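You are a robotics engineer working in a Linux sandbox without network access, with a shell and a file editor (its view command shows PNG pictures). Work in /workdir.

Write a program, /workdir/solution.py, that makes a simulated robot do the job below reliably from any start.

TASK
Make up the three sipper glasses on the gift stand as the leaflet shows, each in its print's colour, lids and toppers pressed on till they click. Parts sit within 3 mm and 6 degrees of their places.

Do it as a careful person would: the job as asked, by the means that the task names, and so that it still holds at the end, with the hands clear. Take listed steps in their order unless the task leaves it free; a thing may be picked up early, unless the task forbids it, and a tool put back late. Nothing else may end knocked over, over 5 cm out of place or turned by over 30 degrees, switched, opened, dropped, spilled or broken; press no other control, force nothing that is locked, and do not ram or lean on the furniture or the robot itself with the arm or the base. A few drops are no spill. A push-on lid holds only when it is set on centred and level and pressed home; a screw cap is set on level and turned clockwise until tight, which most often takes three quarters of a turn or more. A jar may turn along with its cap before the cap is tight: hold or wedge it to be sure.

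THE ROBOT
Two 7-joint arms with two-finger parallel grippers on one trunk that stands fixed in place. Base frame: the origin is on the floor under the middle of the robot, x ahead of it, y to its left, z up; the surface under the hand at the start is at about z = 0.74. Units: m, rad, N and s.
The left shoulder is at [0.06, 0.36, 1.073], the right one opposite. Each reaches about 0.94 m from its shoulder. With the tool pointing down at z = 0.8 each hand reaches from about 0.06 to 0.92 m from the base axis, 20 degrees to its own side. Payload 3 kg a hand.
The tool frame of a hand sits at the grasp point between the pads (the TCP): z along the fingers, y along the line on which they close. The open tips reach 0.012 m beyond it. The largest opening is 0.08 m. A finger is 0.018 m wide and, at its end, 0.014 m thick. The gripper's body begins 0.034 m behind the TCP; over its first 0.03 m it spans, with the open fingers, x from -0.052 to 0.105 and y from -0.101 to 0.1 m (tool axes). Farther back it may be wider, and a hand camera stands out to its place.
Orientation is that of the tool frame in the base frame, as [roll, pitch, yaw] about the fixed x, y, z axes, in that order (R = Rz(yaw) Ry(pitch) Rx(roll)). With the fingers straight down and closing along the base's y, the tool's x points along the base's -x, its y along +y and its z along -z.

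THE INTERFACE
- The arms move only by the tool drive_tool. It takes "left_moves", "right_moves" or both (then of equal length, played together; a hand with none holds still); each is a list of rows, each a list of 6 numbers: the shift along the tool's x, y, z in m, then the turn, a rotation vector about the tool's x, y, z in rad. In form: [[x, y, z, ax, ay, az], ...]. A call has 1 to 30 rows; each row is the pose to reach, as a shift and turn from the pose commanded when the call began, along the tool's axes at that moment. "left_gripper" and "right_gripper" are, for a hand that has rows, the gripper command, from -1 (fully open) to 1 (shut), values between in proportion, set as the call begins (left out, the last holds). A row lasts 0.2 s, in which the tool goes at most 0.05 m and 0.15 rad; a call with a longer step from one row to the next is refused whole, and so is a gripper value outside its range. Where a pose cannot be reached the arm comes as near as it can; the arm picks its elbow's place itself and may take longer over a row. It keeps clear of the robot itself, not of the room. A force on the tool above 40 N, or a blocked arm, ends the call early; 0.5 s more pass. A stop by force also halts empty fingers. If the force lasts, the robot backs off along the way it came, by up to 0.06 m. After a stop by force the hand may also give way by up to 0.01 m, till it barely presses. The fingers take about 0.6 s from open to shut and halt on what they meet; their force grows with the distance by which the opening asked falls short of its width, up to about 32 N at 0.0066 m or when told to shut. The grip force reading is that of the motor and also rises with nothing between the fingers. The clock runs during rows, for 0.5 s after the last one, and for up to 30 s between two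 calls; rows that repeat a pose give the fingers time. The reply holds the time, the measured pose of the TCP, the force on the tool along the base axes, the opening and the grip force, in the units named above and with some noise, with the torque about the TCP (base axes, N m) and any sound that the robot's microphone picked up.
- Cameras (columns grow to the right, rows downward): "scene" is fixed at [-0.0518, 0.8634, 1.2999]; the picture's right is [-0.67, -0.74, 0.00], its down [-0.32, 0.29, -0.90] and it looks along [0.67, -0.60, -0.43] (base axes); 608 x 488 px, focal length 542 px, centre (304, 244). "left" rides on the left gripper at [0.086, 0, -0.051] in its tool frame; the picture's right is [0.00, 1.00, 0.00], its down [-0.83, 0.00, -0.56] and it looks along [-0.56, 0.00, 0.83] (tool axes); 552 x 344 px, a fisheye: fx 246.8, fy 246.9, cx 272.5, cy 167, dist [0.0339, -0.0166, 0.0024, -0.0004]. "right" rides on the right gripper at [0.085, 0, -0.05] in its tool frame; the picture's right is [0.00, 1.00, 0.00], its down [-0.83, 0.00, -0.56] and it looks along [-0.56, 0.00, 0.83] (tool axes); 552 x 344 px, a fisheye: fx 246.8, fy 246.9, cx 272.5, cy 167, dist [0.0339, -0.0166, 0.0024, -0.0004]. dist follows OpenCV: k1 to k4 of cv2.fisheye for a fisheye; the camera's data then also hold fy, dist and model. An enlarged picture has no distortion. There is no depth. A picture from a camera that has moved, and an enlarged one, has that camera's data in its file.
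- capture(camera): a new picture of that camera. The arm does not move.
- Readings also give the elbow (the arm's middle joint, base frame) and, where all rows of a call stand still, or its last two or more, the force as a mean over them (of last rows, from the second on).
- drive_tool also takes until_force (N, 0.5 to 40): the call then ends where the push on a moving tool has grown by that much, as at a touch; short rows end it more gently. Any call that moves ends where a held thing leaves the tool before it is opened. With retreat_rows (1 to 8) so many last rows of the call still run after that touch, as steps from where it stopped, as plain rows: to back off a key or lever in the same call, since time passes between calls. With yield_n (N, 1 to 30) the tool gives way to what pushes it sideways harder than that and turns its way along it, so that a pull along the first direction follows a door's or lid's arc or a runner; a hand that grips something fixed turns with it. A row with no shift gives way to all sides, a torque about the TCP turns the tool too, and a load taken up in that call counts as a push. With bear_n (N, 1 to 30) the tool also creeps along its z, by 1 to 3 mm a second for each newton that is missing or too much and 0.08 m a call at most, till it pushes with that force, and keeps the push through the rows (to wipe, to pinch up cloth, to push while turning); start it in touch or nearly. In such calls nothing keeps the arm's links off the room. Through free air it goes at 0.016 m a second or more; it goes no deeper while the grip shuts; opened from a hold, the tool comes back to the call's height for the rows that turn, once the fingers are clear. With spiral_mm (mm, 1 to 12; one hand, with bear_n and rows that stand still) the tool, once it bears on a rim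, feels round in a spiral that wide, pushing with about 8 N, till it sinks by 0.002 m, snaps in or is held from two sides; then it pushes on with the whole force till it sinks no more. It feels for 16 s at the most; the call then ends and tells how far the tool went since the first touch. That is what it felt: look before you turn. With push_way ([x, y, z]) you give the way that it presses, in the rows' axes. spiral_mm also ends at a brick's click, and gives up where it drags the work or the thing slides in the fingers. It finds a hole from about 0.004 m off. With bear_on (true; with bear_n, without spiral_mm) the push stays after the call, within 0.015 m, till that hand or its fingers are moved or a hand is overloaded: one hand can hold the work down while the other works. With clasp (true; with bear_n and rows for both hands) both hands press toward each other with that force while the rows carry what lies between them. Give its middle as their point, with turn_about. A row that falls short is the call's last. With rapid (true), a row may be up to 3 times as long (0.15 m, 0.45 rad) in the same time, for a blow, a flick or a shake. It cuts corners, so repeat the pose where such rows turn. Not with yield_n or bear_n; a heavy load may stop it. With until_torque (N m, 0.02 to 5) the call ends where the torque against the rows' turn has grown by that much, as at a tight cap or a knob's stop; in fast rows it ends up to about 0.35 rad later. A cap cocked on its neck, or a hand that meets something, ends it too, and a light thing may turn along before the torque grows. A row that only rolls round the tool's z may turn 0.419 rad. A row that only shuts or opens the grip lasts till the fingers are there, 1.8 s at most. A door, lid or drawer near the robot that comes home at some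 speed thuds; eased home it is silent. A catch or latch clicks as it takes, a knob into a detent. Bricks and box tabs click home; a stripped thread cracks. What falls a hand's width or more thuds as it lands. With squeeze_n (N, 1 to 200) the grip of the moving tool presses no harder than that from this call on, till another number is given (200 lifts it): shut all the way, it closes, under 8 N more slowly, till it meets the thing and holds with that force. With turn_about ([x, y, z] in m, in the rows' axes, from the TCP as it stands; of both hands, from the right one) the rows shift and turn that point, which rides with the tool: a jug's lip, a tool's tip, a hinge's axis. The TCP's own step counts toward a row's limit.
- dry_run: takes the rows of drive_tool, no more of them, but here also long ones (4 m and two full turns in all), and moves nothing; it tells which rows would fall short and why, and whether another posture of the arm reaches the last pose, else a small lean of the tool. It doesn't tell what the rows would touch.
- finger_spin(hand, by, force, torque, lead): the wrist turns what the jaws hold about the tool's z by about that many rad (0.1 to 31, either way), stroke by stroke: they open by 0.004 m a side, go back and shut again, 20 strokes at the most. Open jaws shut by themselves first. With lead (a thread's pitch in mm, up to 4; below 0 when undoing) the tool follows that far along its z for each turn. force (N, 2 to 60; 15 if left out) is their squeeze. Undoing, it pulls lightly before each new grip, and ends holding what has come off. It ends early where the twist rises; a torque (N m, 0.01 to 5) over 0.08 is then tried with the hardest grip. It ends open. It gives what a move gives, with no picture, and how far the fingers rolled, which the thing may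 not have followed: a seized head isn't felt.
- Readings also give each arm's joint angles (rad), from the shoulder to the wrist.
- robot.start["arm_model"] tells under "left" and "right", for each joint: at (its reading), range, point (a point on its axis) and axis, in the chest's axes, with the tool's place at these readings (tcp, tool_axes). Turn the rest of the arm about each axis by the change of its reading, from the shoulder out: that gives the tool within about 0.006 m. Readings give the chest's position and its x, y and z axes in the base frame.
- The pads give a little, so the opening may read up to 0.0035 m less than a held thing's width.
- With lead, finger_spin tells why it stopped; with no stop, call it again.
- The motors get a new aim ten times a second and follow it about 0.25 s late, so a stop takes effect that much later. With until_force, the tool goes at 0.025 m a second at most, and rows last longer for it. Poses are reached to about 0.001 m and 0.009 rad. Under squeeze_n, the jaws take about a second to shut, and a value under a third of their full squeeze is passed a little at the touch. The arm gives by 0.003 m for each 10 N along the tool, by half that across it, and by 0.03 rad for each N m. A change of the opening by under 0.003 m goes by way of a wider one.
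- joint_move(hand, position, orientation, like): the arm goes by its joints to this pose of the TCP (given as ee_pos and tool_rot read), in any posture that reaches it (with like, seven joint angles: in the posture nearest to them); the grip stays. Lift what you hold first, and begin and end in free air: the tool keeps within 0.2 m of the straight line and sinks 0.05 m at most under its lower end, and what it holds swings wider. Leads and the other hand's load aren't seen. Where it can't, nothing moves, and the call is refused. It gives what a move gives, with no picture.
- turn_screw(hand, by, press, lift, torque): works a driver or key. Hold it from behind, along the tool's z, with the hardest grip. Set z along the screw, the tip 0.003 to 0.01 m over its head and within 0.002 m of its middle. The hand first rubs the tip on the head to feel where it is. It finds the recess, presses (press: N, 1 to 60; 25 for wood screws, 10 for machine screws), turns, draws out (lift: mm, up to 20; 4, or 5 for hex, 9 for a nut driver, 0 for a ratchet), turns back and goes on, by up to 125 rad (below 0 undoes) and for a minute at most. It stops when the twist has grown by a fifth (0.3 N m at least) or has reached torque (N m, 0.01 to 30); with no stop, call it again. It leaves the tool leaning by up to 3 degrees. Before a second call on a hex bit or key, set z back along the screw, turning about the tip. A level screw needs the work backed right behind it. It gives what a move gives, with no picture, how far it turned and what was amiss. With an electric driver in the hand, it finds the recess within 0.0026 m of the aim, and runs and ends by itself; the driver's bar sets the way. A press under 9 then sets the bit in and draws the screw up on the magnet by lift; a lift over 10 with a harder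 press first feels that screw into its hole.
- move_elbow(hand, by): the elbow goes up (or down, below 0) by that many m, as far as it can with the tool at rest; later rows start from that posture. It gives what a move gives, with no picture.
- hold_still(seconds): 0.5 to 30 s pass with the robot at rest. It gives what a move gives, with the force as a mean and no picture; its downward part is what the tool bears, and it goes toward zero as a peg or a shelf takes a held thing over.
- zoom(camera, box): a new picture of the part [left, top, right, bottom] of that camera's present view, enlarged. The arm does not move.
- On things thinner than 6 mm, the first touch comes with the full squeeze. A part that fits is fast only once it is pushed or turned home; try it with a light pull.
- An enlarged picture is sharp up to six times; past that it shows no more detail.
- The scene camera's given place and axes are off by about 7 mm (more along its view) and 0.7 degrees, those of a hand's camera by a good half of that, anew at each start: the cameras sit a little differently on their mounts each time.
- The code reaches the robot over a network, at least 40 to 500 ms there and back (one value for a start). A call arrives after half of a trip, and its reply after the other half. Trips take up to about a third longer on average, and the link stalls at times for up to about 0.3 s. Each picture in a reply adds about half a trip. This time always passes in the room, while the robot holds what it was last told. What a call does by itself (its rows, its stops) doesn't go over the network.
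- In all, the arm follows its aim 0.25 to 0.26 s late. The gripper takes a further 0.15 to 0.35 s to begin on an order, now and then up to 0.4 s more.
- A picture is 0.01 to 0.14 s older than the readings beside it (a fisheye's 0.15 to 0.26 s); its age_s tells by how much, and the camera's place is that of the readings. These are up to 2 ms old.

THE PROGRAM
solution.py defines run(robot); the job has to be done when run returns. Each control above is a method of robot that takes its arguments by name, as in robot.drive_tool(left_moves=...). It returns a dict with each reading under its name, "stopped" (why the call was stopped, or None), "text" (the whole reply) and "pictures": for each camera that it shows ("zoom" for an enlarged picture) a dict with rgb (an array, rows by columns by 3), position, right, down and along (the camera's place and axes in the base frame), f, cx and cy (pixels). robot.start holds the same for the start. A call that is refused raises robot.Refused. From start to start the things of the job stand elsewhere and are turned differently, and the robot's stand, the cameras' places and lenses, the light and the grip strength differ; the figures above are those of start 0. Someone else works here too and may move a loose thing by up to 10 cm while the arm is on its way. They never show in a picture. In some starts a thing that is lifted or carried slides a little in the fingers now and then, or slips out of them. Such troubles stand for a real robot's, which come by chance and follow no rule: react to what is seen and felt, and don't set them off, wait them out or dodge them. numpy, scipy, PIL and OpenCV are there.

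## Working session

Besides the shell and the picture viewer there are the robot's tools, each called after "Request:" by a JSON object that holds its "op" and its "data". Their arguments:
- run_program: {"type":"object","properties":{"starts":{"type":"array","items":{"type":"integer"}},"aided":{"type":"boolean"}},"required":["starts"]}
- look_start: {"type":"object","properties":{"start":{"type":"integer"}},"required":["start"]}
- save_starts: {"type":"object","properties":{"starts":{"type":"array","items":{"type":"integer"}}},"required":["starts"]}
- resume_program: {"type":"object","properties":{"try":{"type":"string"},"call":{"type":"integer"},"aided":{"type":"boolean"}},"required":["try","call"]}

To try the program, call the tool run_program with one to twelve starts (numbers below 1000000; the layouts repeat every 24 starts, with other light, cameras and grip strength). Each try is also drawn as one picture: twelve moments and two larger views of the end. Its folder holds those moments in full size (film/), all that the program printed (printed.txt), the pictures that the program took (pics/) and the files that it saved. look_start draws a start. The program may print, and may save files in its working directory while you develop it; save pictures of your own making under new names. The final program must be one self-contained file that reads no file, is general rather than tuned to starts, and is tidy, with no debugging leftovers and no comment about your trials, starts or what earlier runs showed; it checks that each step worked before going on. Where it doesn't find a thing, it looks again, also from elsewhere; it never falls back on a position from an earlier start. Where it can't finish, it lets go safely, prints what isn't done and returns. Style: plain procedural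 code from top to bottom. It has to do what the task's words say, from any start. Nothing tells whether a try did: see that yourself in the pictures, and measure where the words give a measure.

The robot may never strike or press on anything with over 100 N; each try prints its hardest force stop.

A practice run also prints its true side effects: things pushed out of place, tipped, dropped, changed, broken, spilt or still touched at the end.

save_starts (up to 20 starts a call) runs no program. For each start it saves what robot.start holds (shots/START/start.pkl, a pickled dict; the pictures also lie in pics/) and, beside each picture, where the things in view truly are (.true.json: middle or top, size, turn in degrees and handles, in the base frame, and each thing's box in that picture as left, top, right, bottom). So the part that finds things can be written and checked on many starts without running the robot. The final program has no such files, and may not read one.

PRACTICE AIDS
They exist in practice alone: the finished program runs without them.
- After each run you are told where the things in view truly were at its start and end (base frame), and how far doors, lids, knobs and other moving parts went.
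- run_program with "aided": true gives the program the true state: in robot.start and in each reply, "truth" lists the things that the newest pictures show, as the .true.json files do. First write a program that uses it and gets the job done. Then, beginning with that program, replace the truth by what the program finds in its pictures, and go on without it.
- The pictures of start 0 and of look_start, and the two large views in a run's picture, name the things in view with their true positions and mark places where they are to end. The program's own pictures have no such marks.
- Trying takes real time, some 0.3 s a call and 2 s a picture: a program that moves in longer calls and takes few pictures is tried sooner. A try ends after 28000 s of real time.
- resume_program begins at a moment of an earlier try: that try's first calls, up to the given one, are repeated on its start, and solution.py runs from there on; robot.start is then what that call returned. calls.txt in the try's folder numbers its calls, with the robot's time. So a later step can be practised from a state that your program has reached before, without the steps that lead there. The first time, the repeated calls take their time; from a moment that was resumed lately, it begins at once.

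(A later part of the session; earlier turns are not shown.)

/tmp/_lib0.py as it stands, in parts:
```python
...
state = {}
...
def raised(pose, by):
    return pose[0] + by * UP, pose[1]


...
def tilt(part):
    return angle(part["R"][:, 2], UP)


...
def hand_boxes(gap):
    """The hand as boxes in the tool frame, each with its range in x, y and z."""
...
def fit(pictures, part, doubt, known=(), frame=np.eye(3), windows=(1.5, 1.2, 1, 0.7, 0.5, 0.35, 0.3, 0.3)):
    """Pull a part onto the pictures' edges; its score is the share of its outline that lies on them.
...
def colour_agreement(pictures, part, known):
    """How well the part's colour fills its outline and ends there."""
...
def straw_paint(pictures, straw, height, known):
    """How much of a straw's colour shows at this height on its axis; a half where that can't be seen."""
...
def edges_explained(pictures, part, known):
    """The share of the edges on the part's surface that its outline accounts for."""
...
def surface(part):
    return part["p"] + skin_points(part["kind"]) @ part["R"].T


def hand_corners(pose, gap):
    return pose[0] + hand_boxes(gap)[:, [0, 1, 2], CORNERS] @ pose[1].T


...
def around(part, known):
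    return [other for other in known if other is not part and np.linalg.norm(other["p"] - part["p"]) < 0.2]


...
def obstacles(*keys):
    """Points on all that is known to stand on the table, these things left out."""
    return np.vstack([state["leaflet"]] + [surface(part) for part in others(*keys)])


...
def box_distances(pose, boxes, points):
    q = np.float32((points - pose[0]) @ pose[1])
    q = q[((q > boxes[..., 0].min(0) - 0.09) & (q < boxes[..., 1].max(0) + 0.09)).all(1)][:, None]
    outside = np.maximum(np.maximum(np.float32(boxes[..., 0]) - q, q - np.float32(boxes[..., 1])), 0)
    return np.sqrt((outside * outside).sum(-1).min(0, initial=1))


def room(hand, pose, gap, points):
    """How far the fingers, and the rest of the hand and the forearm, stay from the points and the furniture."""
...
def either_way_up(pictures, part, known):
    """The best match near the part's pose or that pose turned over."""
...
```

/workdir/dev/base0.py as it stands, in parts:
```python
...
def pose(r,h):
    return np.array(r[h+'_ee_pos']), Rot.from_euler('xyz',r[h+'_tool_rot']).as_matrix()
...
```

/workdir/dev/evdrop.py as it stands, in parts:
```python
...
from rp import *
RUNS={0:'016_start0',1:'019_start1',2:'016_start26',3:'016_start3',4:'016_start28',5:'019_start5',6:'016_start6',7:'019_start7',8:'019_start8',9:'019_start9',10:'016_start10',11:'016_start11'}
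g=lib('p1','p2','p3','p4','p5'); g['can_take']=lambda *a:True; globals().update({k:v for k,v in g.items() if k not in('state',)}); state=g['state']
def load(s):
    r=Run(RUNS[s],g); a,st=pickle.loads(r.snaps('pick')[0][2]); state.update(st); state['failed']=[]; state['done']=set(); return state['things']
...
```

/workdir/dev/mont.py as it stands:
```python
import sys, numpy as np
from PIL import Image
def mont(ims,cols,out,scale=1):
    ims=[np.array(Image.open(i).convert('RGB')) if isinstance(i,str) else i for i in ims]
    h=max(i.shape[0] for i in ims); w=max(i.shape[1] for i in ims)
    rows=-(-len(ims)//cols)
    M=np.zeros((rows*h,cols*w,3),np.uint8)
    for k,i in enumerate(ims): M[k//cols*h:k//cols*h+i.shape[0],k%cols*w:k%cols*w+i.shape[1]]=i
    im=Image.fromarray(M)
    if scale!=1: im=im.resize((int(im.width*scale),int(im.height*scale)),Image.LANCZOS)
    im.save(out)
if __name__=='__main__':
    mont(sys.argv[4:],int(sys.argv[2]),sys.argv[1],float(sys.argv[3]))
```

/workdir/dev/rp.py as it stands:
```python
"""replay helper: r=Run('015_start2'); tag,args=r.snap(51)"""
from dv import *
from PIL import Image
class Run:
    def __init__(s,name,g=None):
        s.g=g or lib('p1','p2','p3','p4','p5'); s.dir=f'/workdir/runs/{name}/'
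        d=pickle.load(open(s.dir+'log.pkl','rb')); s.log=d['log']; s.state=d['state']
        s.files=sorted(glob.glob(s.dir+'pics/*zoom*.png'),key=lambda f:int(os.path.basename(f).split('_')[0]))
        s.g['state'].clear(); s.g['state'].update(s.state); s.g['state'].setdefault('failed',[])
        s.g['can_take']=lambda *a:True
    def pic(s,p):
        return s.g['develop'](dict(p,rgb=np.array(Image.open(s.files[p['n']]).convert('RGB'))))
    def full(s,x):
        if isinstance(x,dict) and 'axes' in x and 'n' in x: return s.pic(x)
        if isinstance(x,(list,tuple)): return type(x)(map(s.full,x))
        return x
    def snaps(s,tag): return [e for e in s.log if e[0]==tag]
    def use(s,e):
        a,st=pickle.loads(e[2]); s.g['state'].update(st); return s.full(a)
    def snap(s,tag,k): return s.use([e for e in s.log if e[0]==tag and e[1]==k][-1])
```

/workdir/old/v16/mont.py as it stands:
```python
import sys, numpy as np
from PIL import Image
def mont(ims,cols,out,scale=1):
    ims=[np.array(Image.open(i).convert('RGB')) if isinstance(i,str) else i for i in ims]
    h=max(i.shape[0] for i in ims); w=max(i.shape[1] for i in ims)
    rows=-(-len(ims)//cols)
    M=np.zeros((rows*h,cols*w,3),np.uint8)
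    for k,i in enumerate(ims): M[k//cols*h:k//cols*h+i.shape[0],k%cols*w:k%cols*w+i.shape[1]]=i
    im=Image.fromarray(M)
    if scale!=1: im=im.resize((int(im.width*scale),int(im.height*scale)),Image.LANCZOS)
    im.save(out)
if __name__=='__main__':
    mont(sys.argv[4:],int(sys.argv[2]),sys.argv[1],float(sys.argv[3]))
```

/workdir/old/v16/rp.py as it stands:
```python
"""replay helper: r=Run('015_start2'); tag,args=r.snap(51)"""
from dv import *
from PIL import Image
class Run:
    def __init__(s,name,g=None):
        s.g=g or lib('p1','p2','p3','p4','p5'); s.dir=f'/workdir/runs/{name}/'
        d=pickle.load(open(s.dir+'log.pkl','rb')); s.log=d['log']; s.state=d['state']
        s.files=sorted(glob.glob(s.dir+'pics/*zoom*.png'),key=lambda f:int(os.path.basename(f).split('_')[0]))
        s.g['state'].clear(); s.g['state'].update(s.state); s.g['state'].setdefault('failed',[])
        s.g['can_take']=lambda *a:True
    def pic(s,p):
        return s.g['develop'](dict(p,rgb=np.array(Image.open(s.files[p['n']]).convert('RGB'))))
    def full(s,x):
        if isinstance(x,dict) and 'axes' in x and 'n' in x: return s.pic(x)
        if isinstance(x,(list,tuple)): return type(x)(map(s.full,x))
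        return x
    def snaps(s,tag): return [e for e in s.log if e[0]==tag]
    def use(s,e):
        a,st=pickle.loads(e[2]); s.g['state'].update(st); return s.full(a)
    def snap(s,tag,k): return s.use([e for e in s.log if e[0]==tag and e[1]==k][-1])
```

```bash
cd /workdir && awk '$2>=915 && $2<=1020' runs/021_start7/log.txt | cut -c1-200; python3 dev/mont.py /tmp/m.png 3 0.9 runs/021_start7/d055_grip.jpg runs/021_start7/d057_grip.jpg runs/021_start7/d059_grip.jpg runs/021_start8/d058_grip.jpg runs/021_start8/d060_grip.jpg runs/021_start8/d062_grip.jpg
```

```text
1113  917   grip yel lid sc79 tilt0.2 err[-0.4  0.2 -0.2]/0 shift [0.2 0.5 0.5] turn 0.1 d050
1113  917   support yel glass sc75 tilt0.8 err[ 0.7 -0.5 -0.6]/0 shift [ 1.  -0.4 -0.6] d051
1126  923   PUSH ('lid', 'yellow') True [0.1 0.8 0.3] snap [-0.3, -0.5, -1.2]
1135  927   sits True yel lid sc82 tilt0.1 err[-0.5 -0.1 -0.6]/0 off [-0.7  0.1  0.1]
1147  933 PICK ('straw', 'purple') 
1173  947   examine left pur straw sc34 tilt0.2 err[ 0.8 -0.1  0.3]/0 moved 1.7 d052
1190  960   picked ('straw', 'purple') left 8/-39 > -13/-40 ('lid', 'purple') gap 0.0073 off [-0.4 -1.1  1.2] held [37.1  0.  43.6]
1202  965   grip pur straw sc32 tilt0.8 err[0.6 0.  0.2]/0 shift [0.  0.2 0.2] turn 0.5 d053
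1202  965   support pur lid sc82 tilt0.2 err[ 0.8  0.  -0.7]/0 shift [ 0.3 -0.5 -0.4] d054
1211  968 !! grip pur straw sc30 tilt6.2 err[ 7.1 -2.2  1.5]/0 shift [-6.3  0.   3.3] turn 6.2 d055
1211  968   support pur lid sc65 tilt0.6 err[ 0.7  0.  -0.1]/0 shift [-0.1 -0.   0.5] d056
1217  971   grip pur straw sc26 tilt0.6 err[ 5.7 -2.   0.3]/6 shift [ 1.7  0.1 -0.3] turn 0.7 d057
1218  971   support pur lid sc62 tilt0.3 err[ 1.2  0.1 -1.2]/0 shift [ 0.5  0.1 -1.1] d058
1225  976 !! PUSH ('straw', 'purple') False [-0.4 -0.4 91.9]  [0.3, 0.1, 0.7]
1231  977   grip pur straw sc28 tilt2.4 err[ 6.1 -1.7  0.2]/6 shift [0.1 0.  0.3] turn 2.6 d059
1231  977   support pur lid sc63 tilt0.2 err[ 0.9 -0.  -0.8]/0 shift [-0.3 -0.2  0.5] d060
1238  980   grip pur straw sc28 tilt0.5 err[ 6.1 -1.6  0. ]/4 shift [-0.4 -0.  -0.1] turn 0.7 d061
1238  980   support pur lid sc63 tilt0.1 err[ 1.   0.1 -0.8]/0 shift [ 0.   0.1 -0. ] d062
1248  985 !! PUSH ('straw', 'purple') False [-0.2 -0.  92. ]  [-0.2, 0.3, 0.7]
1255  986   grip pur straw sc28 tilt0.5 err[ 5.7 -1.4  0.3]/4 shift [ 0.8 -0.2 -0.6] turn 1.0 d063
1255  986   support pur lid sc63 tilt0.3 err[ 0.9 -0.  -0.6]/0 shift [-0.1 -0.1  0.2] d064
1262  991 !! PUSH ('straw', 'purple') False [ 0.9  0.1 91.8]  [0.2, -0.7, 0.9]
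1269  993   grip pur straw sc28 tilt2.2 err[ 3.7 -1.1  0.1]/4 shift [ 1.9 -0.1 -1.4] turn 1.8 d065
1269  993   support pur lid sc62 tilt0.8 err[ 0.7 -0.1 -0.2]/0 shift [-0.2 -0.1  0.4] d066
1275  995   grip pur straw sc28 tilt1.1 err[ 4.1 -1.1  0.4]/2 shift [-0.6  0.4  0.6] turn 0.7 d067
1276  995   support pur lid sc67 tilt0.3 err[ 0.8  0.  -0.6]/0 shift [ 0.1  0.1 -0.3] d068
1286 1000 !! PUSH ('straw', 'purple') False [-0.4  0.5 91.8]  [-0.6, 0.1, 0.1]
1294 1002   grip pur straw sc30 tilt1.3 err[ 2.9 -0.5  0.4]/3 shift [ 1.1 -0.5 -0.8] turn 1.3 d069
1294 1002   support pur lid sc65 tilt0.4 err[-0.1 -0.  -0.6]/0 shift [ 0. -0.  0.] d070
1303 1007 !! PUSH ('straw', 'purple') False [ 1.6  0.1 91.7]  [0.2, -0.3, 0.5]
1309 1009   grip pur straw sc29 tilt1.1 err[ 3.9 -1.6 -0.3]/1 shift [-0.7 -0.   0.8] turn 1.1 d071
1309 1009   support pur lid sc66 tilt0.7 err[-0.4 -0.1 -0.3]/0 shift [-0.3 -0.1  0.3] d072
1317 1013 !! PUSH ('straw', 'purple') False [ 0.   1.4 91.3]  [-0.1, 0.4, 1.1]
1317 1013 !! put aside ('straw', 'purple') holds True
1317 1013 !  set down ('straw', 'purple') False tilt 90 [258.8 136.2 174. ]
1317 1013 !  set down ('straw', 'purple') False tilt 90 [218.8 -43.8 174. ]
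1317 1013 !  set down ('straw', 'purple') False tilt 90 [198.8 196.2 174. ]
1317 1013 !  set down ('straw', 'purple') False tilt 90 [  98.8 -203.8  165. ]
1325 1016 !! drive:  thud
```

View /tmp/m.png

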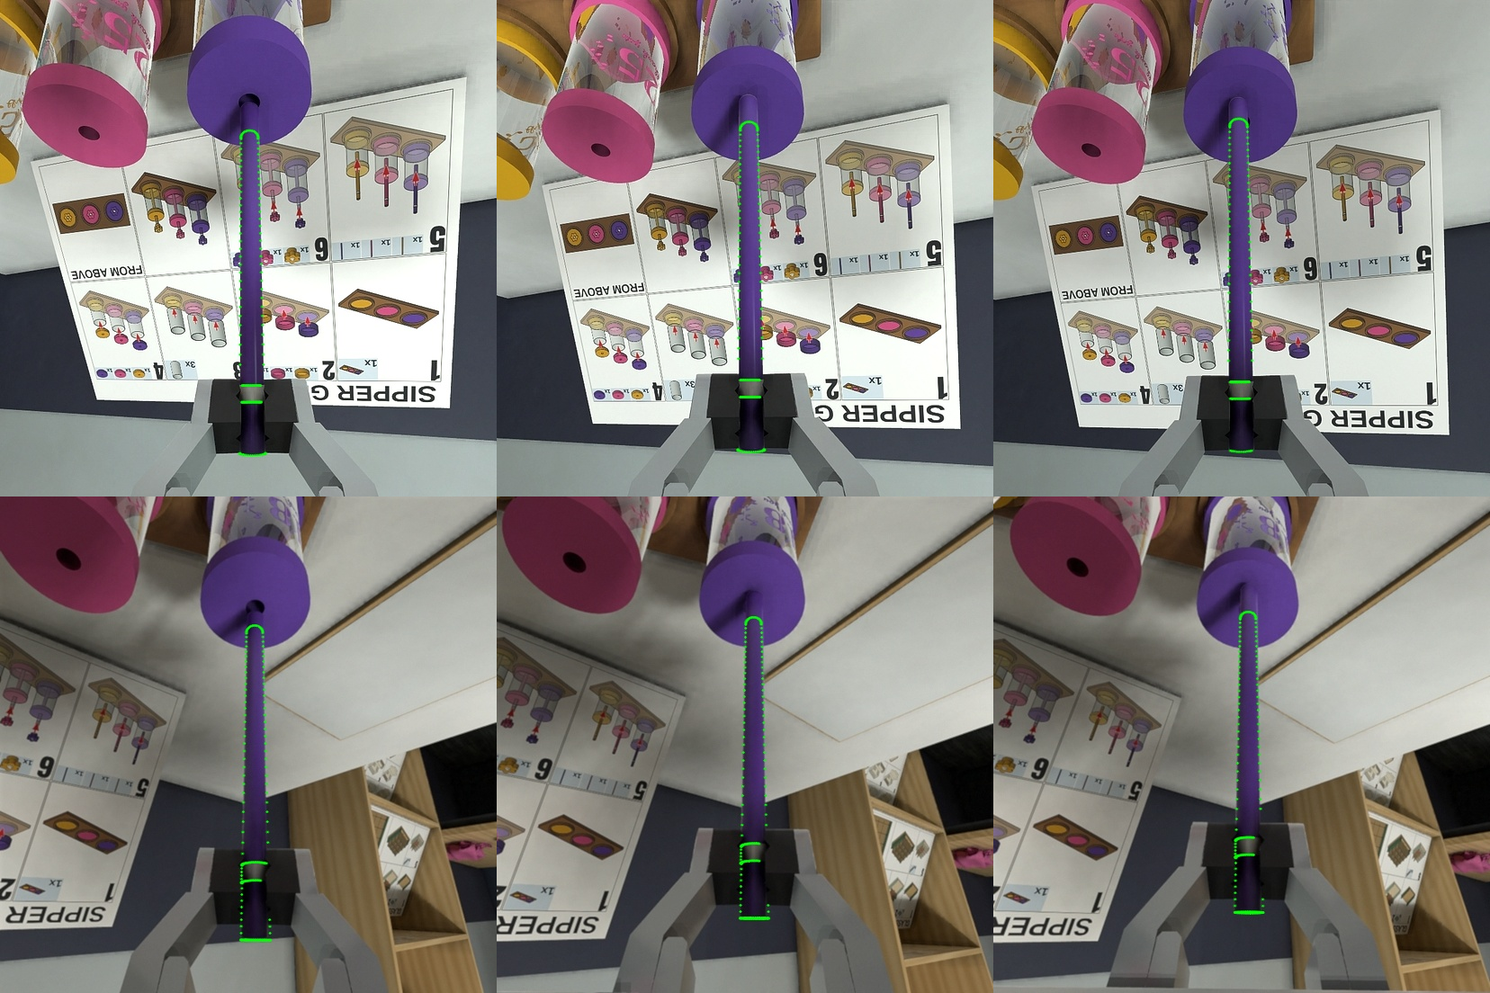

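```bash
cd /workdir && awk '$2>=900 && $2<=1160' runs/021_start10/log.txt | cut -c1-170 | head -50; ls runs/021_start10/d07[2-9]* 
```

```text
1138  912   examine right pur topper sc62 tilt179.7 err[-0.9  1.4 -0.4]/180 moved 1.0 d068
1161  926   picked ('topper', 'purple') right -85/-20 > -151/50 rest110 gap 0.0256 off [-0.1  0.9 -0.1] held [3.2 0.  6.1]
1179  935   grip pur topper sc52 tilt109.4 err[-1.8  0.7 -0.5]/110 shift [-0.3 -1.1 -1.4] turn 0.7 d069
1191  940   grip pur topper sc54 tilt110.3 err[-1.   1.5 -0.6]/110 shift [ 0.1  0.  -0. ] turn 0.4 d070
1198  944 !  set down ('topper', 'purple') True tilt 110 [ 1.1 -1.1 -0.4]
1202  947 PICK ('topper', 'purple') 
1206  947 !  elbow drive_tool right [0.0527, -0.1213, 1.2942] [ 1.9  0.8 -1.4  2.2  0.9  0.2 -3.1] [0.6257, -0.0516, 1.0797]
1253  969 !! examine right None  d071
1253  969 !! no job ('topper', 'purple')
1347 1015 !! stock [ 0.49   1.18  -0.51   0.682] missing [] s-:60 tpu:40/64 tpi:55 tye:51
1347 1015 PICK ('topper', 'purple') 
1410 1051   examine right pur topper sc44 tilt61.1 err[-0.7  1.1  0.4]/61 moved 1.7 d072
1431 1068   picked ('topper', 'purple') right 35/32 > -18/-29 ('straw', 'purple') gap 0.0257 off [0.5 0.3 0.7] held [-2.1  0.  13.1]
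1445 1076   grip pur topper sc36 tilt1.4 err[-2.6 -1.2  0.1]/3 shift [ 0.9  1.3 -1.3] turn 1.1 d073
1445 1076   support pur straw sc42 tilt1.3 err[-1.9  1.  -0.2]/0 shift [-0.8 -0.5 -0.2] d074
1455 1080   grip pur topper sc31 tilt0.2 err[-2.6 -1.9 -0.1]/1 shift [ 1.1  0.2 -0.2] turn 0.1 d075
1456 1080   support pur straw sc36 tilt1.8 err[-2.   0.8 -0.5]/0 shift [-0.1 -0.2 -0.3] d076
1465 1086 !! PUSH ('topper', 'purple') False [ 0.7  0.4 10.8]  [-0.2, -0.6, 1.6]
1472 1087   grip pur topper sc31 tilt0.5 err[-2.6 -1.2  0.6]/1 shift [-0.7  0.   0.3] turn 0.1 d077
1472 1087   support pur straw sc38 tilt1.3 err[-1.8  0.7 -0. ]/0 shift [ 0.2 -0.2  0.4] d078
1480 1093 !! PUSH ('topper', 'purple') False [ 0.6 -0.2 10.5]  [-0.1, 0.0, 1.5]
1486 1095   grip pur topper sc29 tilt0.2 err[-3.4 -2.   0.2]/1 shift [ 0.5  0.1 -0.5] turn 0.1 d079
1486 1095   support pur straw sc38 tilt1.2 err[-1.9  0.7  0. ]/0 shift [-0.  -0.   0.1] d080
1495 1100 !! PUSH ('topper', 'purple') False [-0.1  0.1 10.5]  [0.6, -0.3, 0.4]
1501 1102   grip pur topper sc32 tilt0.1 err[-2.7 -2.   0.2]/1 shift [-0.4 -0.   0.2] turn 0.1 d081
1501 1102   support pur straw sc39 tilt1.2 err[-1.8  0.8 -0.1]/0 shift [ 0.   0.1 -0.1] d082
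1510 1108 !! PUSH ('topper', 'purple') False [-0.1 -0.5 10.5]  [-0.5, -0.3, 1.9]
1517 1109   grip pur topper sc32 tilt0.2 err[-3.  -1.5  0.2]/1 shift [-0.3 -0.2  0.1] turn 0.1 d083
1517 1109   support pur straw sc38 tilt1.2 err[-1.6  0.8 -0.1]/0 shift [ 0.2  0.  -0. ] d084
1526 1115 !! PUSH ('topper', 'purple') False [ 0.4  0.9 10.8]  [-0.7, 0.4, 1.4]
1533 1117   grip pur topper sc32 tilt0.2 err[-2.7 -2.   0.4]/1 shift [ 0.6 -0.2 -0.2] turn 0.1 d085
1533 1117   support pur straw sc38 tilt1.4 err[-1.5  0.7 -0.2]/0 shift [ 0.1 -0.1 -0.1] d086
1544 1122 !! PUSH ('topper', 'purple') False [-0.4  0.4 11. ]  [-0.4, -0.7, 1.6]
1550 1124   grip pur topper sc31 tilt0.4 err[-3.2 -1.5  0.1]/1 shift [0.  0.3 0.1] turn 0.2 d087
1550 1124   support pur straw sc38 tilt1.3 err[-1.8  0.7 -0.1]/0 shift [-0.3 -0.   0.2] d088
1560 1130 !! PUSH ('topper', 'purple') False [ 0.3  0.  10.5]  [0.0, -0.2, 0.3]
1566 1131   grip pur topper sc28 tilt0.3 err[-3.  -1.7  0.2]/2 shift [ 0.3  0.1 -0.2] turn 0.1 d089
1566 1131   support pur straw sc38 tilt1.2 err[-1.7 -0.3  0. ]/0 shift [0.1 0.  0.1] d090
1577 1137 !! PUSH ('topper', 'purple') False [-0.5  0.8 10.4]  [-0.4, 0.4, 1.5]
1583 1139   grip pur topper sc31 tilt0.2 err[-3.1 -1.9  0.2]/1 shift [-0.3 -0.1  0.2] turn 0.2 d091
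1583 1139   support pur straw sc38 tilt1.3 err[-1.8 -0.4 -0. ]/0 shift [-0.1 -0.1 -0. ] d092
1594 1144 !! PUSH ('topper', 'purple') False [ 0.2  0.3 10.4]  [0.4, 0.1, 1.3]
1594 1144 !! put aside ('topper', 'purple') holds True
1605 1148   grip pur topper sc30 tilt0.2 err[-3.6 -1.6  0.8]/1 shift [-0.1 -0.2 -0.1] turn 0.1 d093
1618 1154   grip pur topper sc30 tilt0.3 err[-3.9 -1.7  0.9]/2 shift [ 0.5  0.3 -0. ] turn 0.1 d094
1625 1158 !  set down ('topper', 'purple') True tilt 0 [-0.2 -0.8  0.3]
runs/021_start10/d072_examine.jpg
runs/021_start10/d073_grip.jpg
runs/021_start10/d074_support.jpg
runs/021_start10/d075_grip.jpg
runs/021_start10/d076_support.jpg
runs/021_start10/d077_grip.jpg
runs/021_start10/d078_support.jpg
runs/021_start10/d079_grip.jpg
```

```bash
cd /workdir && awk '$2>=430 && $2<=680' runs/021_start7/log.txt | cut -c1-170 | head -50
```

```text
 558  432   sits True pin glass sc94 tilt0.2 err[-0.   0.8 -0.7]/0 off [ 0.3  0.3 -0.1]
 558  432 PICK ('glass', 'yellow') 
 579  454   examine left yel glass sc67 tilt90.0 err[-0.5  0.1 -0.4]/90 moved 0.3 d029
 592  470 !! pick failed ('glass', 'yellow') left -70/43 > 31/-50 ('boot', 'yellow') gap 0.0609 off [-0.3 -0.7 26.4] held [ 3.4  0.  42.5]
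 650  510 !! stock [ 0.49   1.18  -0.51   0.682] missing [] s-:64 gye:67/90 lpu:71/18 lpi:68 lye:69 spu:53 spi:50 sye:46 tpu:58/8 tpi:55 tye:49
 650  510 PICK ('glass', 'yellow') 
 681  552   examine left yel glass sc65 tilt90.0 err[ 0.1  0.4 -0.4]/90 moved 0.7 d030
 699  570 !! pick failed ('glass', 'yellow') left 108/-35 > -118/60 ('boot', 'yellow') gap 0.0613 off [ 0.8  0.3 26.3] held [-9.8  0.  40.4]
 702  573 !  elbow drive_tool left [0.1759, 0.1331, 1.2787] [ 1.4  0.8 -1.4  1.8  0.3  0.9  1.8] [0.7048, 0.2721, 1.0798]
 762  613 !! stock [ 0.49   1.18  -0.506  0.682] missing [] s-:64 gye:65/90 lpu:69/18 lpi:67 lye:72 spu:52 spi:51 sye:44 tpu:57 tpi:55 tye:51
 762  613 PICK ('glass', 'yellow') 
 791  656   examine left yel glass sc67 tilt90.0 err[ 0.6 -0.1 -0.4]/90 moved 1.6 d031
 807  675   picked ('glass', 'yellow') left -68/43 > 31/-49 ('boot', 'yellow') gap 0.0491 off [-0.6  0.2  0.3] held [18.1  0.  23.2]
```

```bash
cd /workdir && python3 dev/mont.py /tmp/m.png 3 0.9 runs/021_start10/d073_grip.jpg runs/021_start10/d075_grip.jpg runs/021_start10/d079_grip.jpg runs/021_start10/d069_grip.jpg runs/021_start0/d074_grip.jpg runs/021_start0/d078_grip.jpg;  python3 dev/mont.py /tmp/m2.png 1 0.9 runs/021_start10/d071_examine.jpg runs/021_start7/d029_examine.jpg
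```

```text
(no output)
```

View /tmp/m.png

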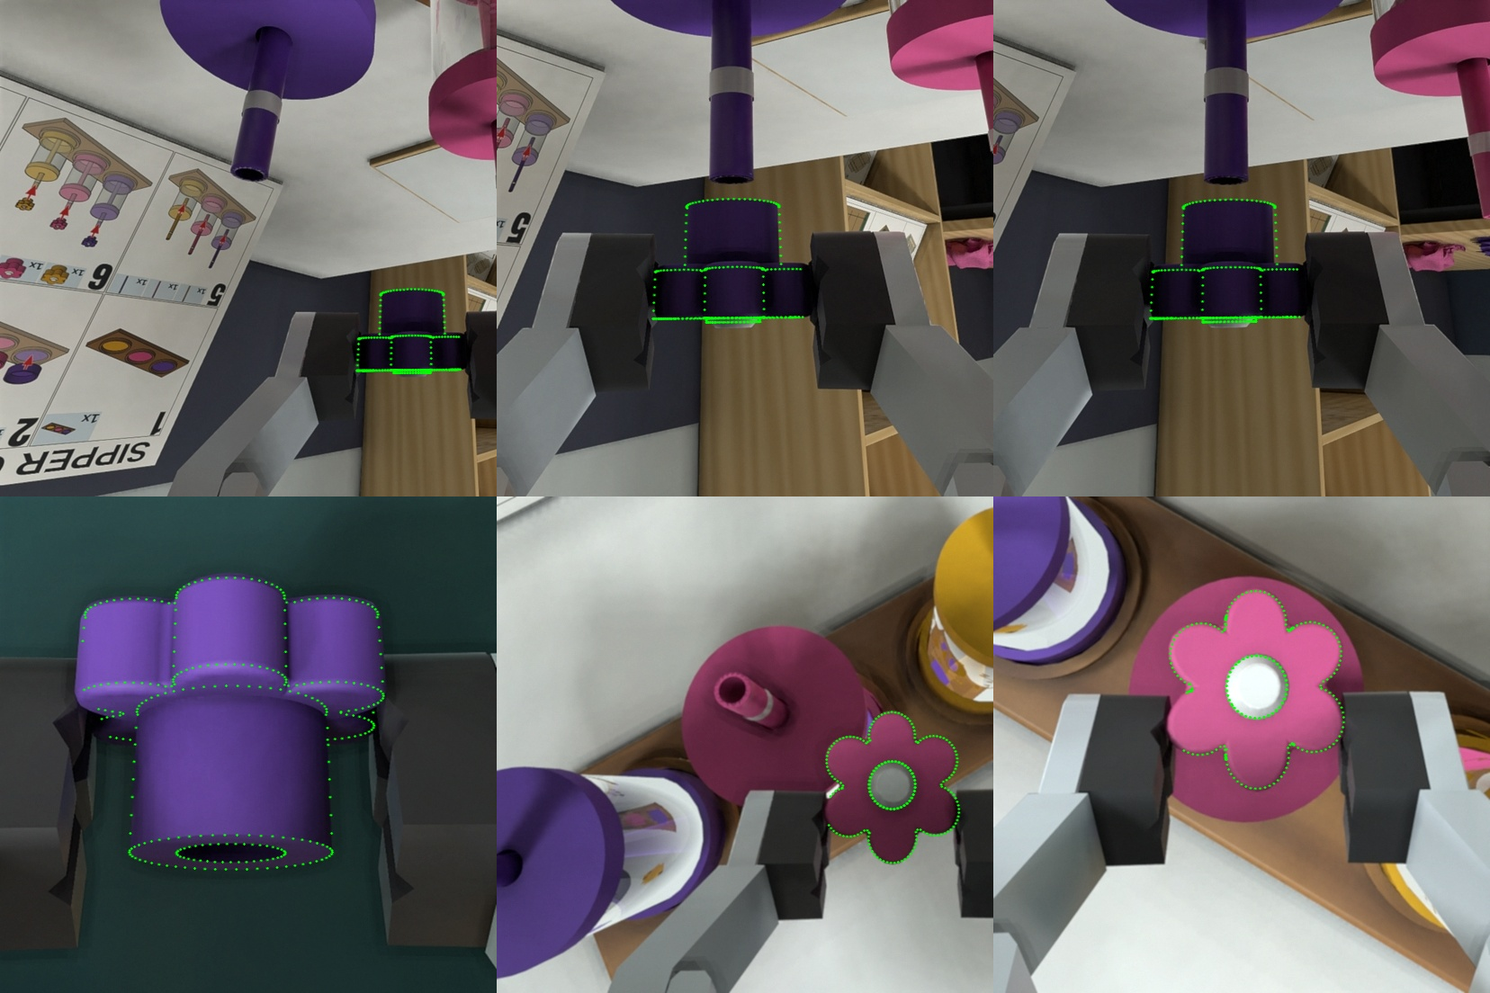

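View /tmp/m2.png

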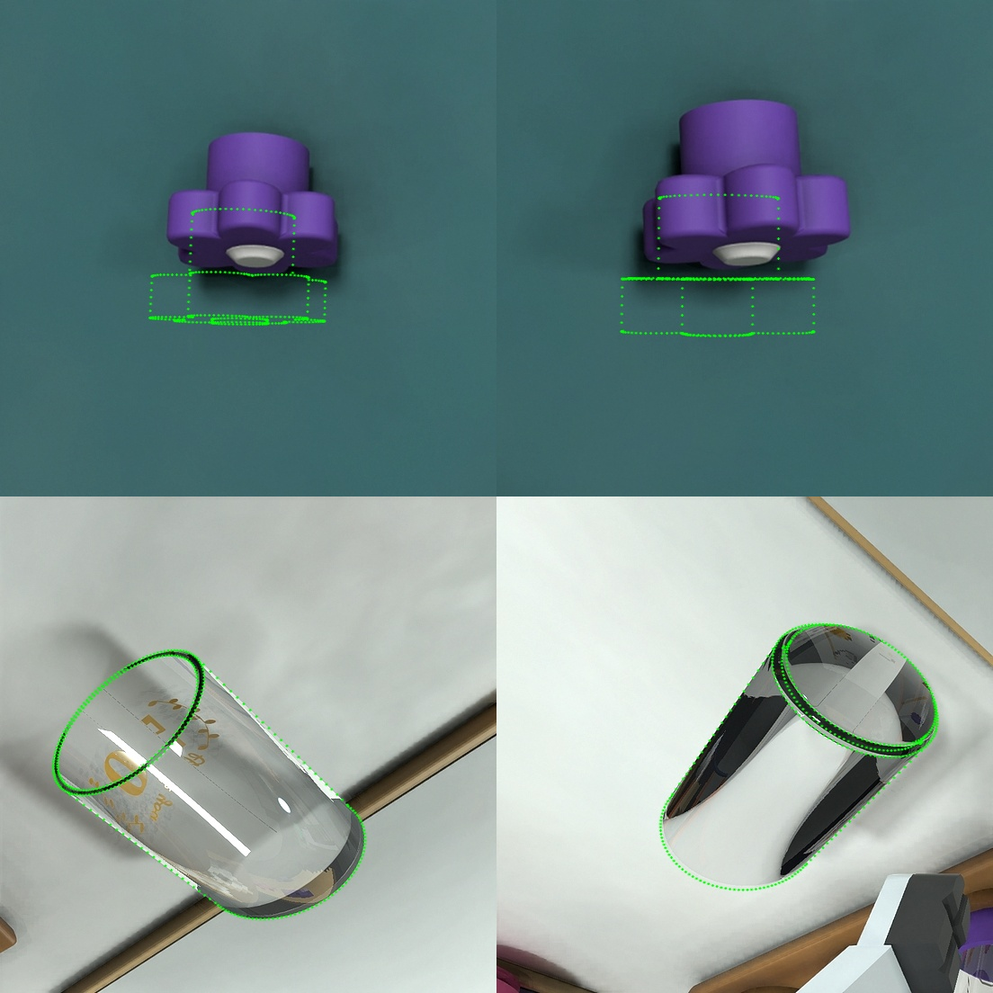

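```bash
cd /workdir && awk '$2>=452 && $2<=475' runs/021_start7/calls.txt; echo; awk '$2>=655 && $2<=677' runs/021_start7/calls.txt; ls runs/021_start7/; cat > /tmp/t.py <<'E'
from rp import *
r=Run('021_start7'); g=r.g; globals().update({k:v for k,v in g.items() if k!='state'}); state=g['state']
for e in r.snaps('job'):
    job,=r.use(e)
    if job['key']!=('glass','yellow'): continue
    part=state['things'][job['key']]; pose=job['pose']; gap=.0608
    print(pose[0],pose[1][:,2],pose[1][:,1],part['p'],part['R'][:,2])
    above=surface(part)[:,2].max()-hand_corners(pose,gap)[:6,:,2].min()+.008; print('above',above)
    for dz in (0,.01,.02,.025,.03):
        P=raised(pose,dz)
        print(dz,'self',(box_distances(P,hand_boxes(gap),surface(part))*1000).round(0),'others',np.round(np.array(room('left',P,gap,obstacles(job['key'])))*1000))
E
./py /tmp/t.py
```

```text
284 453.3 s drive_tool
285 454.5 s drive_tool
286 454.7 s zoom
287 455.3 s dry_run
288 455.6 s dry_run
289 455.8 s dry_run
290 456.1 s dry_run
291 456.3 s dry_run
292 456.6 s dry_run
293 456.8 s dry_run
294 457.0 s dry_run
295 457.3 s dry_run
296 457.5 s dry_run
297 457.7 s dry_run
298 457.9 s dry_run
299 458.1 s dry_run
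300 458.3 s dry_run
301 458.5 s dry_run
302 458.8 s dry_run
303 459.0 s dry_run
304 462.3 s drive_tool
305 463.5 s drive_tool
306 464.8 s drive_tool
307 469.0 s drive_tool
308 470.3 s drive_tool
309 471.6 s drive_tool
310 472.8 s drive_tool

434 655.0 s drive_tool
435 656.3 s drive_tool
436 656.4 s zoom
437 657.1 s dry_run
438 657.3 s dry_run
439 657.6 s dry_run
440 657.9 s dry_run
441 658.1 s dry_run
442 658.4 s dry_run
443 658.6 s dry_run
444 658.9 s dry_run
445 659.1 s dry_run
446 659.3 s dry_run
447 659.6 s dry_run
448 659.8 s dry_run
449 660.0 s dry_run
450 660.2 s dry_run
451 660.4 s dry_run
452 660.7 s dry_run
453 660.9 s dry_run
454 664.2 s drive_tool
455 665.5 s drive_tool
456 666.9 s drive_tool
457 673.5 s drive_tool
458 675.5 s drive_tool
459 675.6 s dry_run
calls.txt
d001_examine.jpg
d002_examine.jpg
d003_examine.jpg
d004_examine.jpg
d005_grip.jpg
d006_support.jpg
d007_grip.jpg
d008_support.jpg
d009_examine.jpg
d010_grip.jpg
d011_support.jpg
d012_grip.jpg
d013_support.jpg
d014_examine.jpg
d015_grip.jpg
d016_support.jpg
d017_grip.jpg
d018_support.jpg
d019_examine.jpg
d020_grip.jpg
d021_support.jpg
d022_grip.jpg
d023_support.jpg
d024_examine.jpg
d025_grip.jpg
d026_support.jpg
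d027_grip.jpg
d028_support.jpg
d029_examine.jpg
d030_examine.jpg
d031_examine.jpg
d032_grip.jpg
d033_support.jpg
d034_grip.jpg
d035_support.jpg
d036_examine.jpg
d037_grip.jpg
d038_support.jpg
d039_grip.jpg
d040_support.jpg
d041_examine.jpg
d042_examine.jpg
d043_grip.jpg
d044_support.jpg
d045_grip.jpg
d046_support.jpg
d047_examine.jpg
d048_grip.jpg
d049_support.jpg
d050_grip.jpg
d051_support.jpg
d052_examine.jpg
d053_grip.jpg
d054_support.jpg
d055_grip.jpg
d056_support.jpg
d057_grip.jpg
d058_support.jpg
d059_grip.jpg
d060_support.jpg
d061_grip.jpg
d062_support.jpg
d063_grip.jpg
d064_support.jpg
d065_grip.jpg
d066_support.jpg
d067_grip.jpg
d068_support.jpg
d069_grip.jpg
d070_support.jpg
d071_grip.jpg
d072_support.jpg
film
film.png
log.pkl
log.txt
pics
printed.txt
solution.py
[0.7038 0.2712 0.7706] [ 0.2118  0.6611 -0.7198] [0.9369 0.0722 0.342 ] [0.7015 0.3001 0.7646] [ 0.0769 -0.997  -0.0001]
above 0.056208043255555167
0 self [ 8. 16. 21.  4. 12. 18. 10. 36. 38. 68. 54. 76.] others [37.  7.]
0.01 self [11. 21. 28.  0. 11. 18. 17. 43. 38. 77. 63. 83.] others [43. 12.]
0.02 self [16. 28. 35.  0. 13. 20. 25. 51. 41. 86. 72. 91.] others [47. 13.]
0.025 self [19. 31. 39.  1. 15. 22. 28. 54. 43. 91. 77. 94.] others [47. 15.]
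0.03 self [22. 35. 43.  3. 17. 25. 32. 58. 46. 96. 82. 98.] others [47. 17.]
[0.7046 0.2715 0.7706] [ 0.2516  0.524  -0.8137] [-0.9361 -0.0815 -0.342 ] [0.7021 0.3004 0.7646] [ 0.0868 -0.9962 -0.0003]
above 0.056215726302435536
0 self [ 4. 12. 18.  8. 16. 22. 10. 36. 35. 75. 53. 76.] others [36. 12.]
0.01 self [ 0. 12. 19. 11. 22. 29. 18. 44. 45. 75. 59. 84.] others [42. 12.]
0.02 self [ 0. 14. 22. 16. 29. 36. 27. 53. 54. 75. 65. 93.] others [47. 14.]
0.025 self [ 0. 16. 24. 19. 32. 40. 31. 57. 59. 76. 68. 97.] others [47. 16.]
0.03 self [  2.  18.  27.  22.  36.  44.  35.  61.  63.  77.  72. 101.] others [47. 19.]
[0.7066 0.272  0.7706] [ 0.1942  0.6664 -0.7198] [0.9347 0.097  0.342 ] [0.7036 0.3009 0.7646] [ 0.1033 -0.9947 -0.    ]
above 0.05619760723161548
0 self [ 8. 16. 21.  4. 12. 18. 10. 36. 38. 68. 54. 76.] others [35.  7.]
0.01 self [11. 21. 28.  0. 11. 18. 18. 44. 38. 77. 63. 84.] others [42.  9.]
0.02 self [16. 28. 35.  0. 13. 20. 25. 51. 41. 86. 72. 91.] others [44.  9.]
0.025 self [19. 31. 39.  1. 15. 22. 28. 54. 43. 91. 77. 94.] others [44. 10.]
0.03 self [22. 35. 43.  3. 17. 25. 32. 58. 46. 96. 82. 98.] others [44. 12.]
```

```bash
cd /workdir && cat > /tmp/t.py <<'E'
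import pickle,numpy as np
np.set_printoptions(precision=3,suppress=True,linewidth=200)
s=pickle.load(open('shots/0/start.pkl','rb'))
m=s['arm_model']['right']
print(type(m), m.keys() if isinstance(m,dict) else len(m))
print(m)
E
./py /tmp/t.py; grep -h elbow runs/02[01]*/log.txt runs/019*/log.txt | grep -v END | cut -c1-150 | head -30
```

```text
<class 'dict'> dict_keys(['at', 'range', 'point', 'axis', 'slides', 'tcp', 'tool_axes'])
{'at': [0.13317, 0.17209, 0.08325, 1.91026, -0.01623, 1.05976, 0.22323], 'range': [[-2.86234, 2.86234], [-1.72788, 1.72788], [-2.86234, 2.86234], [0.10472, 3.03687], [-2.86234, 2.86234], [-0.57596, 3.12414], [-3.64774, 2.07694]], 'point': [[0.06, -0.36, 0.0], [0.06, -0.36, 0.0], [0.1136, -0.3528, 0.3113], [0.193, -0.3353, 0.2973], [0.5593, -0.2535, 0.1815], [0.5593, -0.2535, 0.1815], [0.6451, -0.234, 0.0745]], 'axis': [[0.0, 0.0, 1.0], [-0.1328, 0.9911, 0.0], [0.1697, 0.0227, 0.9852], [-0.2136, 0.9768, 0.0142], [0.8507, 0.1931, -0.4889], [-0.2214, 0.9752, 0.0], [0.0001, 0.0001, -1.0]], 'slides': [False, False, False, False, False, False, False], 'tcp': [0.6451, -0.234, -0.0255], 'tool_axes': [[-1.0, 0.0, -0.0001], [0.0, 1.0, 0.0001], [0.0001, 0.0001, -1.0]]}
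1444 1103 !  elbow drive_tool right [0.3113, -0.4761, 1.2478] [-0.7  0.8  0.9  2.4 -2.   0.4  1.9] [0.4935, -0.141, 0.7674]
1206  947 !  elbow drive_tool right [0.0527, -0.1213, 1.2942] [ 1.9  0.8 -1.4  2.2  0.9  0.2 -3.1] [0.6257, -0.0516, 1.0797]
 679  546 !  elbow drive_tool left [-0.1477, 0.1356, 1.1853] [ 2.6  1.1 -1.2  2.9  1.   0.2  0.9] [0.39, 0.1704, 0.8856]
 702  573 !  elbow drive_tool left [0.1759, 0.1331, 1.2787] [ 1.4  0.8 -1.4  1.8  0.3  0.9  1.8] [0.7048, 0.2721, 1.0798]
 195  192 !  elbow drive_tool right [0.0251, -0.1949, 1.3565] [ 2.3  0.4 -1.3  2.7 -0.4 -0.3  0.2] [0.3381, 0.0796, 0.9293]
 582  516 !  elbow drive_tool left [0.1359, 0.4028, 1.3894] [-1.7  0.2  1.8  2.3 -1.9 -0.3  1.3] [0.5444, 0.1548, 1.0792]
```

```bash
cd /workdir && awk '$2>=1999 && $2<=2300' runs/021_start8/log.txt | cut -c1-170 | head -50;  python3 dev/mont.py /tmp/m.png 2 0.68 runs/021_start8/d076_examine.jpg runs/021_start8/d077_examine.jpg runs/021_start8/d081_support.jpg runs/021_start8/d084_examine.jpg runs/021_start8/d087_examine.jpg runs/021_start8/d088_examine.jpg
```

```text
3458 1999 !! stock [ 0.49   1.18  -0.506  0.682] missing [] s-:66 spu:41/84 spi:41 sye:42 tpu:54 tpi:53 tye:54
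3458 1999 PICK ('straw', 'purple') 
3492 2037 !! examine left None  d076
3492 2037 !! no job ('straw', 'purple')
3556 2073 !! stock [ 0.49   1.18  -0.506  0.682] missing [] s-:66 spu:42/84 spi:41 sye:41 tpu:54 tpi:52 tye:55
3556 2073 PICK ('straw', 'purple') 
3592 2110   examine left pur straw sc39 tilt84.3 err[-1.   1.4  0.8]/84 moved 0.4 d077
3606 2123   picked ('straw', 'purple') left 6/-26 > 72/59 ('lid', 'purple') gap 0.0064 off [0.  0.  0.9] held [-45.3   0.   35.1]
3616 2129   grip pur straw sc31 tilt0.7 err[-1.1  0.7  1.5]/1 shift [0.  0.9 0.1] turn 0.5 d078
3616 2129   support pur lid sc61 tilt0.2 err[-0.9  1.5  0.9]/0 shift [-0.6 -0.1  3. ] d079
3622 2133   grip pur straw sc47 tilt0.4 err[-0.1  0.1  1.6]/0 shift [-0.1 -0.4  0.3] turn 0.6 d080
3622 2133 !! support None shift  d081
3622 2133 !! put aside ('straw', 'purple') holds True
3634 2141   grip pur straw sc31 tilt89.9 err[0.5 1.  0.2]/90 shift [-0.6  0.   0.2] turn 0.7 d082
3640 2145   grip pur straw sc27 tilt90.1 err[-0.2  2.   0. ]/90 shift [ 1.  -0.1 -0.5] turn 0.1 d083
3644 2148 !  set down ('straw', 'purple') True tilt 90 [-1.1 -0.1  2.5]
3721 2186 !! stock [ 0.49   1.18  -0.506  0.682] missing [] s-:66 spu:46/90 spi:45 sye:40 tpu:54 tpi:52 tye:56
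3721 2186 PICK ('straw', 'purple') 
3765 2227   examine left pur straw sc43 tilt89.9 err[-0.6  1.5  0.2]/90 moved 0.7 d084
3785 2242   picked ('straw', 'purple') left -56/0 > -101/0 rest90 gap 0.0066 off [-0.3  0.1  0.5] held [-56.3   0.    9.7]
3790 2244   grip pur straw sc41 tilt90.4 err[ 0.7 -0.1 -0.7]/90 shift [-1.8  0.4  0. ] turn 0.3 d085
3795 2247   grip pur straw sc34 tilt90.3 err[ 0.3 -0.6 -0.9]/90 shift [-0.8 -0.2  0.1] turn 0.1 d086
3799 2250 !  set down ('straw', 'purple') True tilt 90 [-0.4 -0.4 -1.3]
3802 2253 PICK ('straw', 'purple') 
3826 2273 !! examine left None  d087
3826 2273 !! no job ('straw', 'purple')
```

View /tmp/m.png

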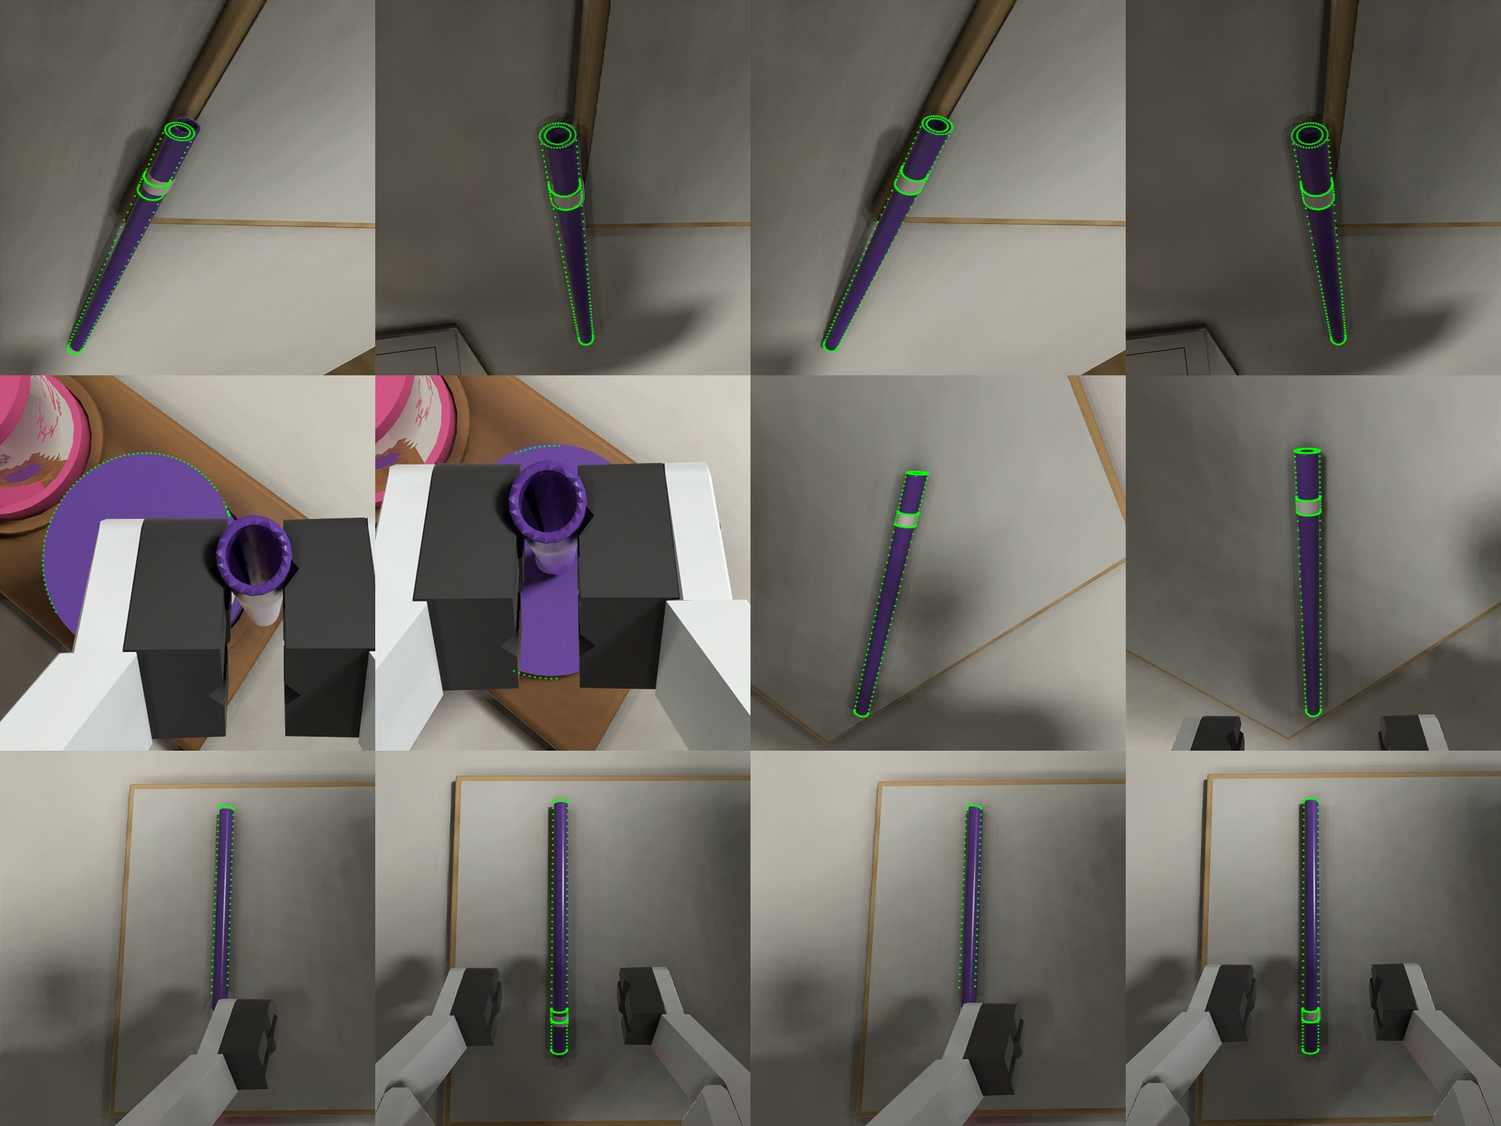

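```bash
cd /workdir && cp -r dev old/v21 2>/dev/null; cat dev/ed.py; cat > /tmp/t.py <<'E'
from rp import *
for name in ('021_start8','019_start7','021_start7','021_start5'):
    try: r=Run(name)
    except Exception as e: print(name,e); continue
    if not r.files: continue
    g=r.g; globals().update({k:v for k,v in g.items() if k!='state'}); state=g['state']
    for e in r.snaps('examine'):
        a,_=pickle.loads(e[2])
        if a[1]['kind']!='straw': continue
        pics,part,known,res=r.use(e)
        b=either_way_up(pics,part,known); kn=around(b,known)
        f=fit(pics,b,[3,3,3,5,5,5],kn)
        print(name,e[1],b['colour'],'tilt %.0f'%tilt(b),'sc %.2f'%b['score'],'fit %.2f'%f['score'],'col %.2f'%colour_agreement(pics,f,kn),'expl %.2f'%edges_explained(pics,f,kn),'runs %.2f'%straw_paint(pics,f,-.0717,kn),'res',res and round(res['score'],2))
E
./py /tmp/t.py
```

```text
def sub(f,a,b):
    f='/workdir/dev/%s.py'%f; s=open(f).read(); assert s.count(a)==1,(f,s.count(a),a); open(f,'w').write(s.replace(a,b))
def repl(f,start,end,new):
    f='/workdir/dev/%s.py'%f; s=open(f).read(); i=s.index(start); j=s.index(end,i+1) if end else len(s); open(f,'w').write(s[:i]+new+s[j:])
021_start8 54 purple tilt 0 sc 0.29 fit 0.67 col 0.71 expl 0.62 runs 0.50 res None
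021_start8 55 purple tilt 0 sc 0.32 fit 0.69 col 0.72 expl 0.64 runs 0.50 res 0.32
021_start8 76 purple tilt 84 sc 0.24 fit 0.56 col 0.82 expl 0.53 runs 0.03 res None
021_start8 77 purple tilt 84 sc 0.40 fit 0.69 col 0.86 expl 0.68 runs 0.03 res 0.4
021_start8 84 purple tilt 90 sc 0.43 fit 0.75 col 0.84 expl 0.68 runs 0.03 res 0.43
021_start8 87 purple tilt 90 sc 0.11 fit 0.74 col 0.87 expl 0.16 runs 0.03 res None
021_start8 88 purple tilt 90 sc 0.12 fit 0.70 col 0.85 expl 0.18 runs 0.03 res None
021_start8 89 purple tilt 90 sc 0.12 fit 0.74 col 0.87 expl 0.19 runs 0.03 res None
021_start7 52 purple tilt 0 sc 0.35 fit 0.59 col 0.82 expl 0.72 runs 0.50 res 0.35
021_start5 52 purple tilt 0 sc 0.61 fit 0.86 col 0.79 expl 0.90 runs 0.50 res 0.61
021_start5 57 pink tilt 0 sc 0.56 fit 0.74 col 0.85 expl 0.88 runs 0.50 res 0.56
021_start5 62 yellow tilt 0 sc 0.54 fit 0.75 col 0.84 expl 0.87 runs 0.50 res 0.54
```

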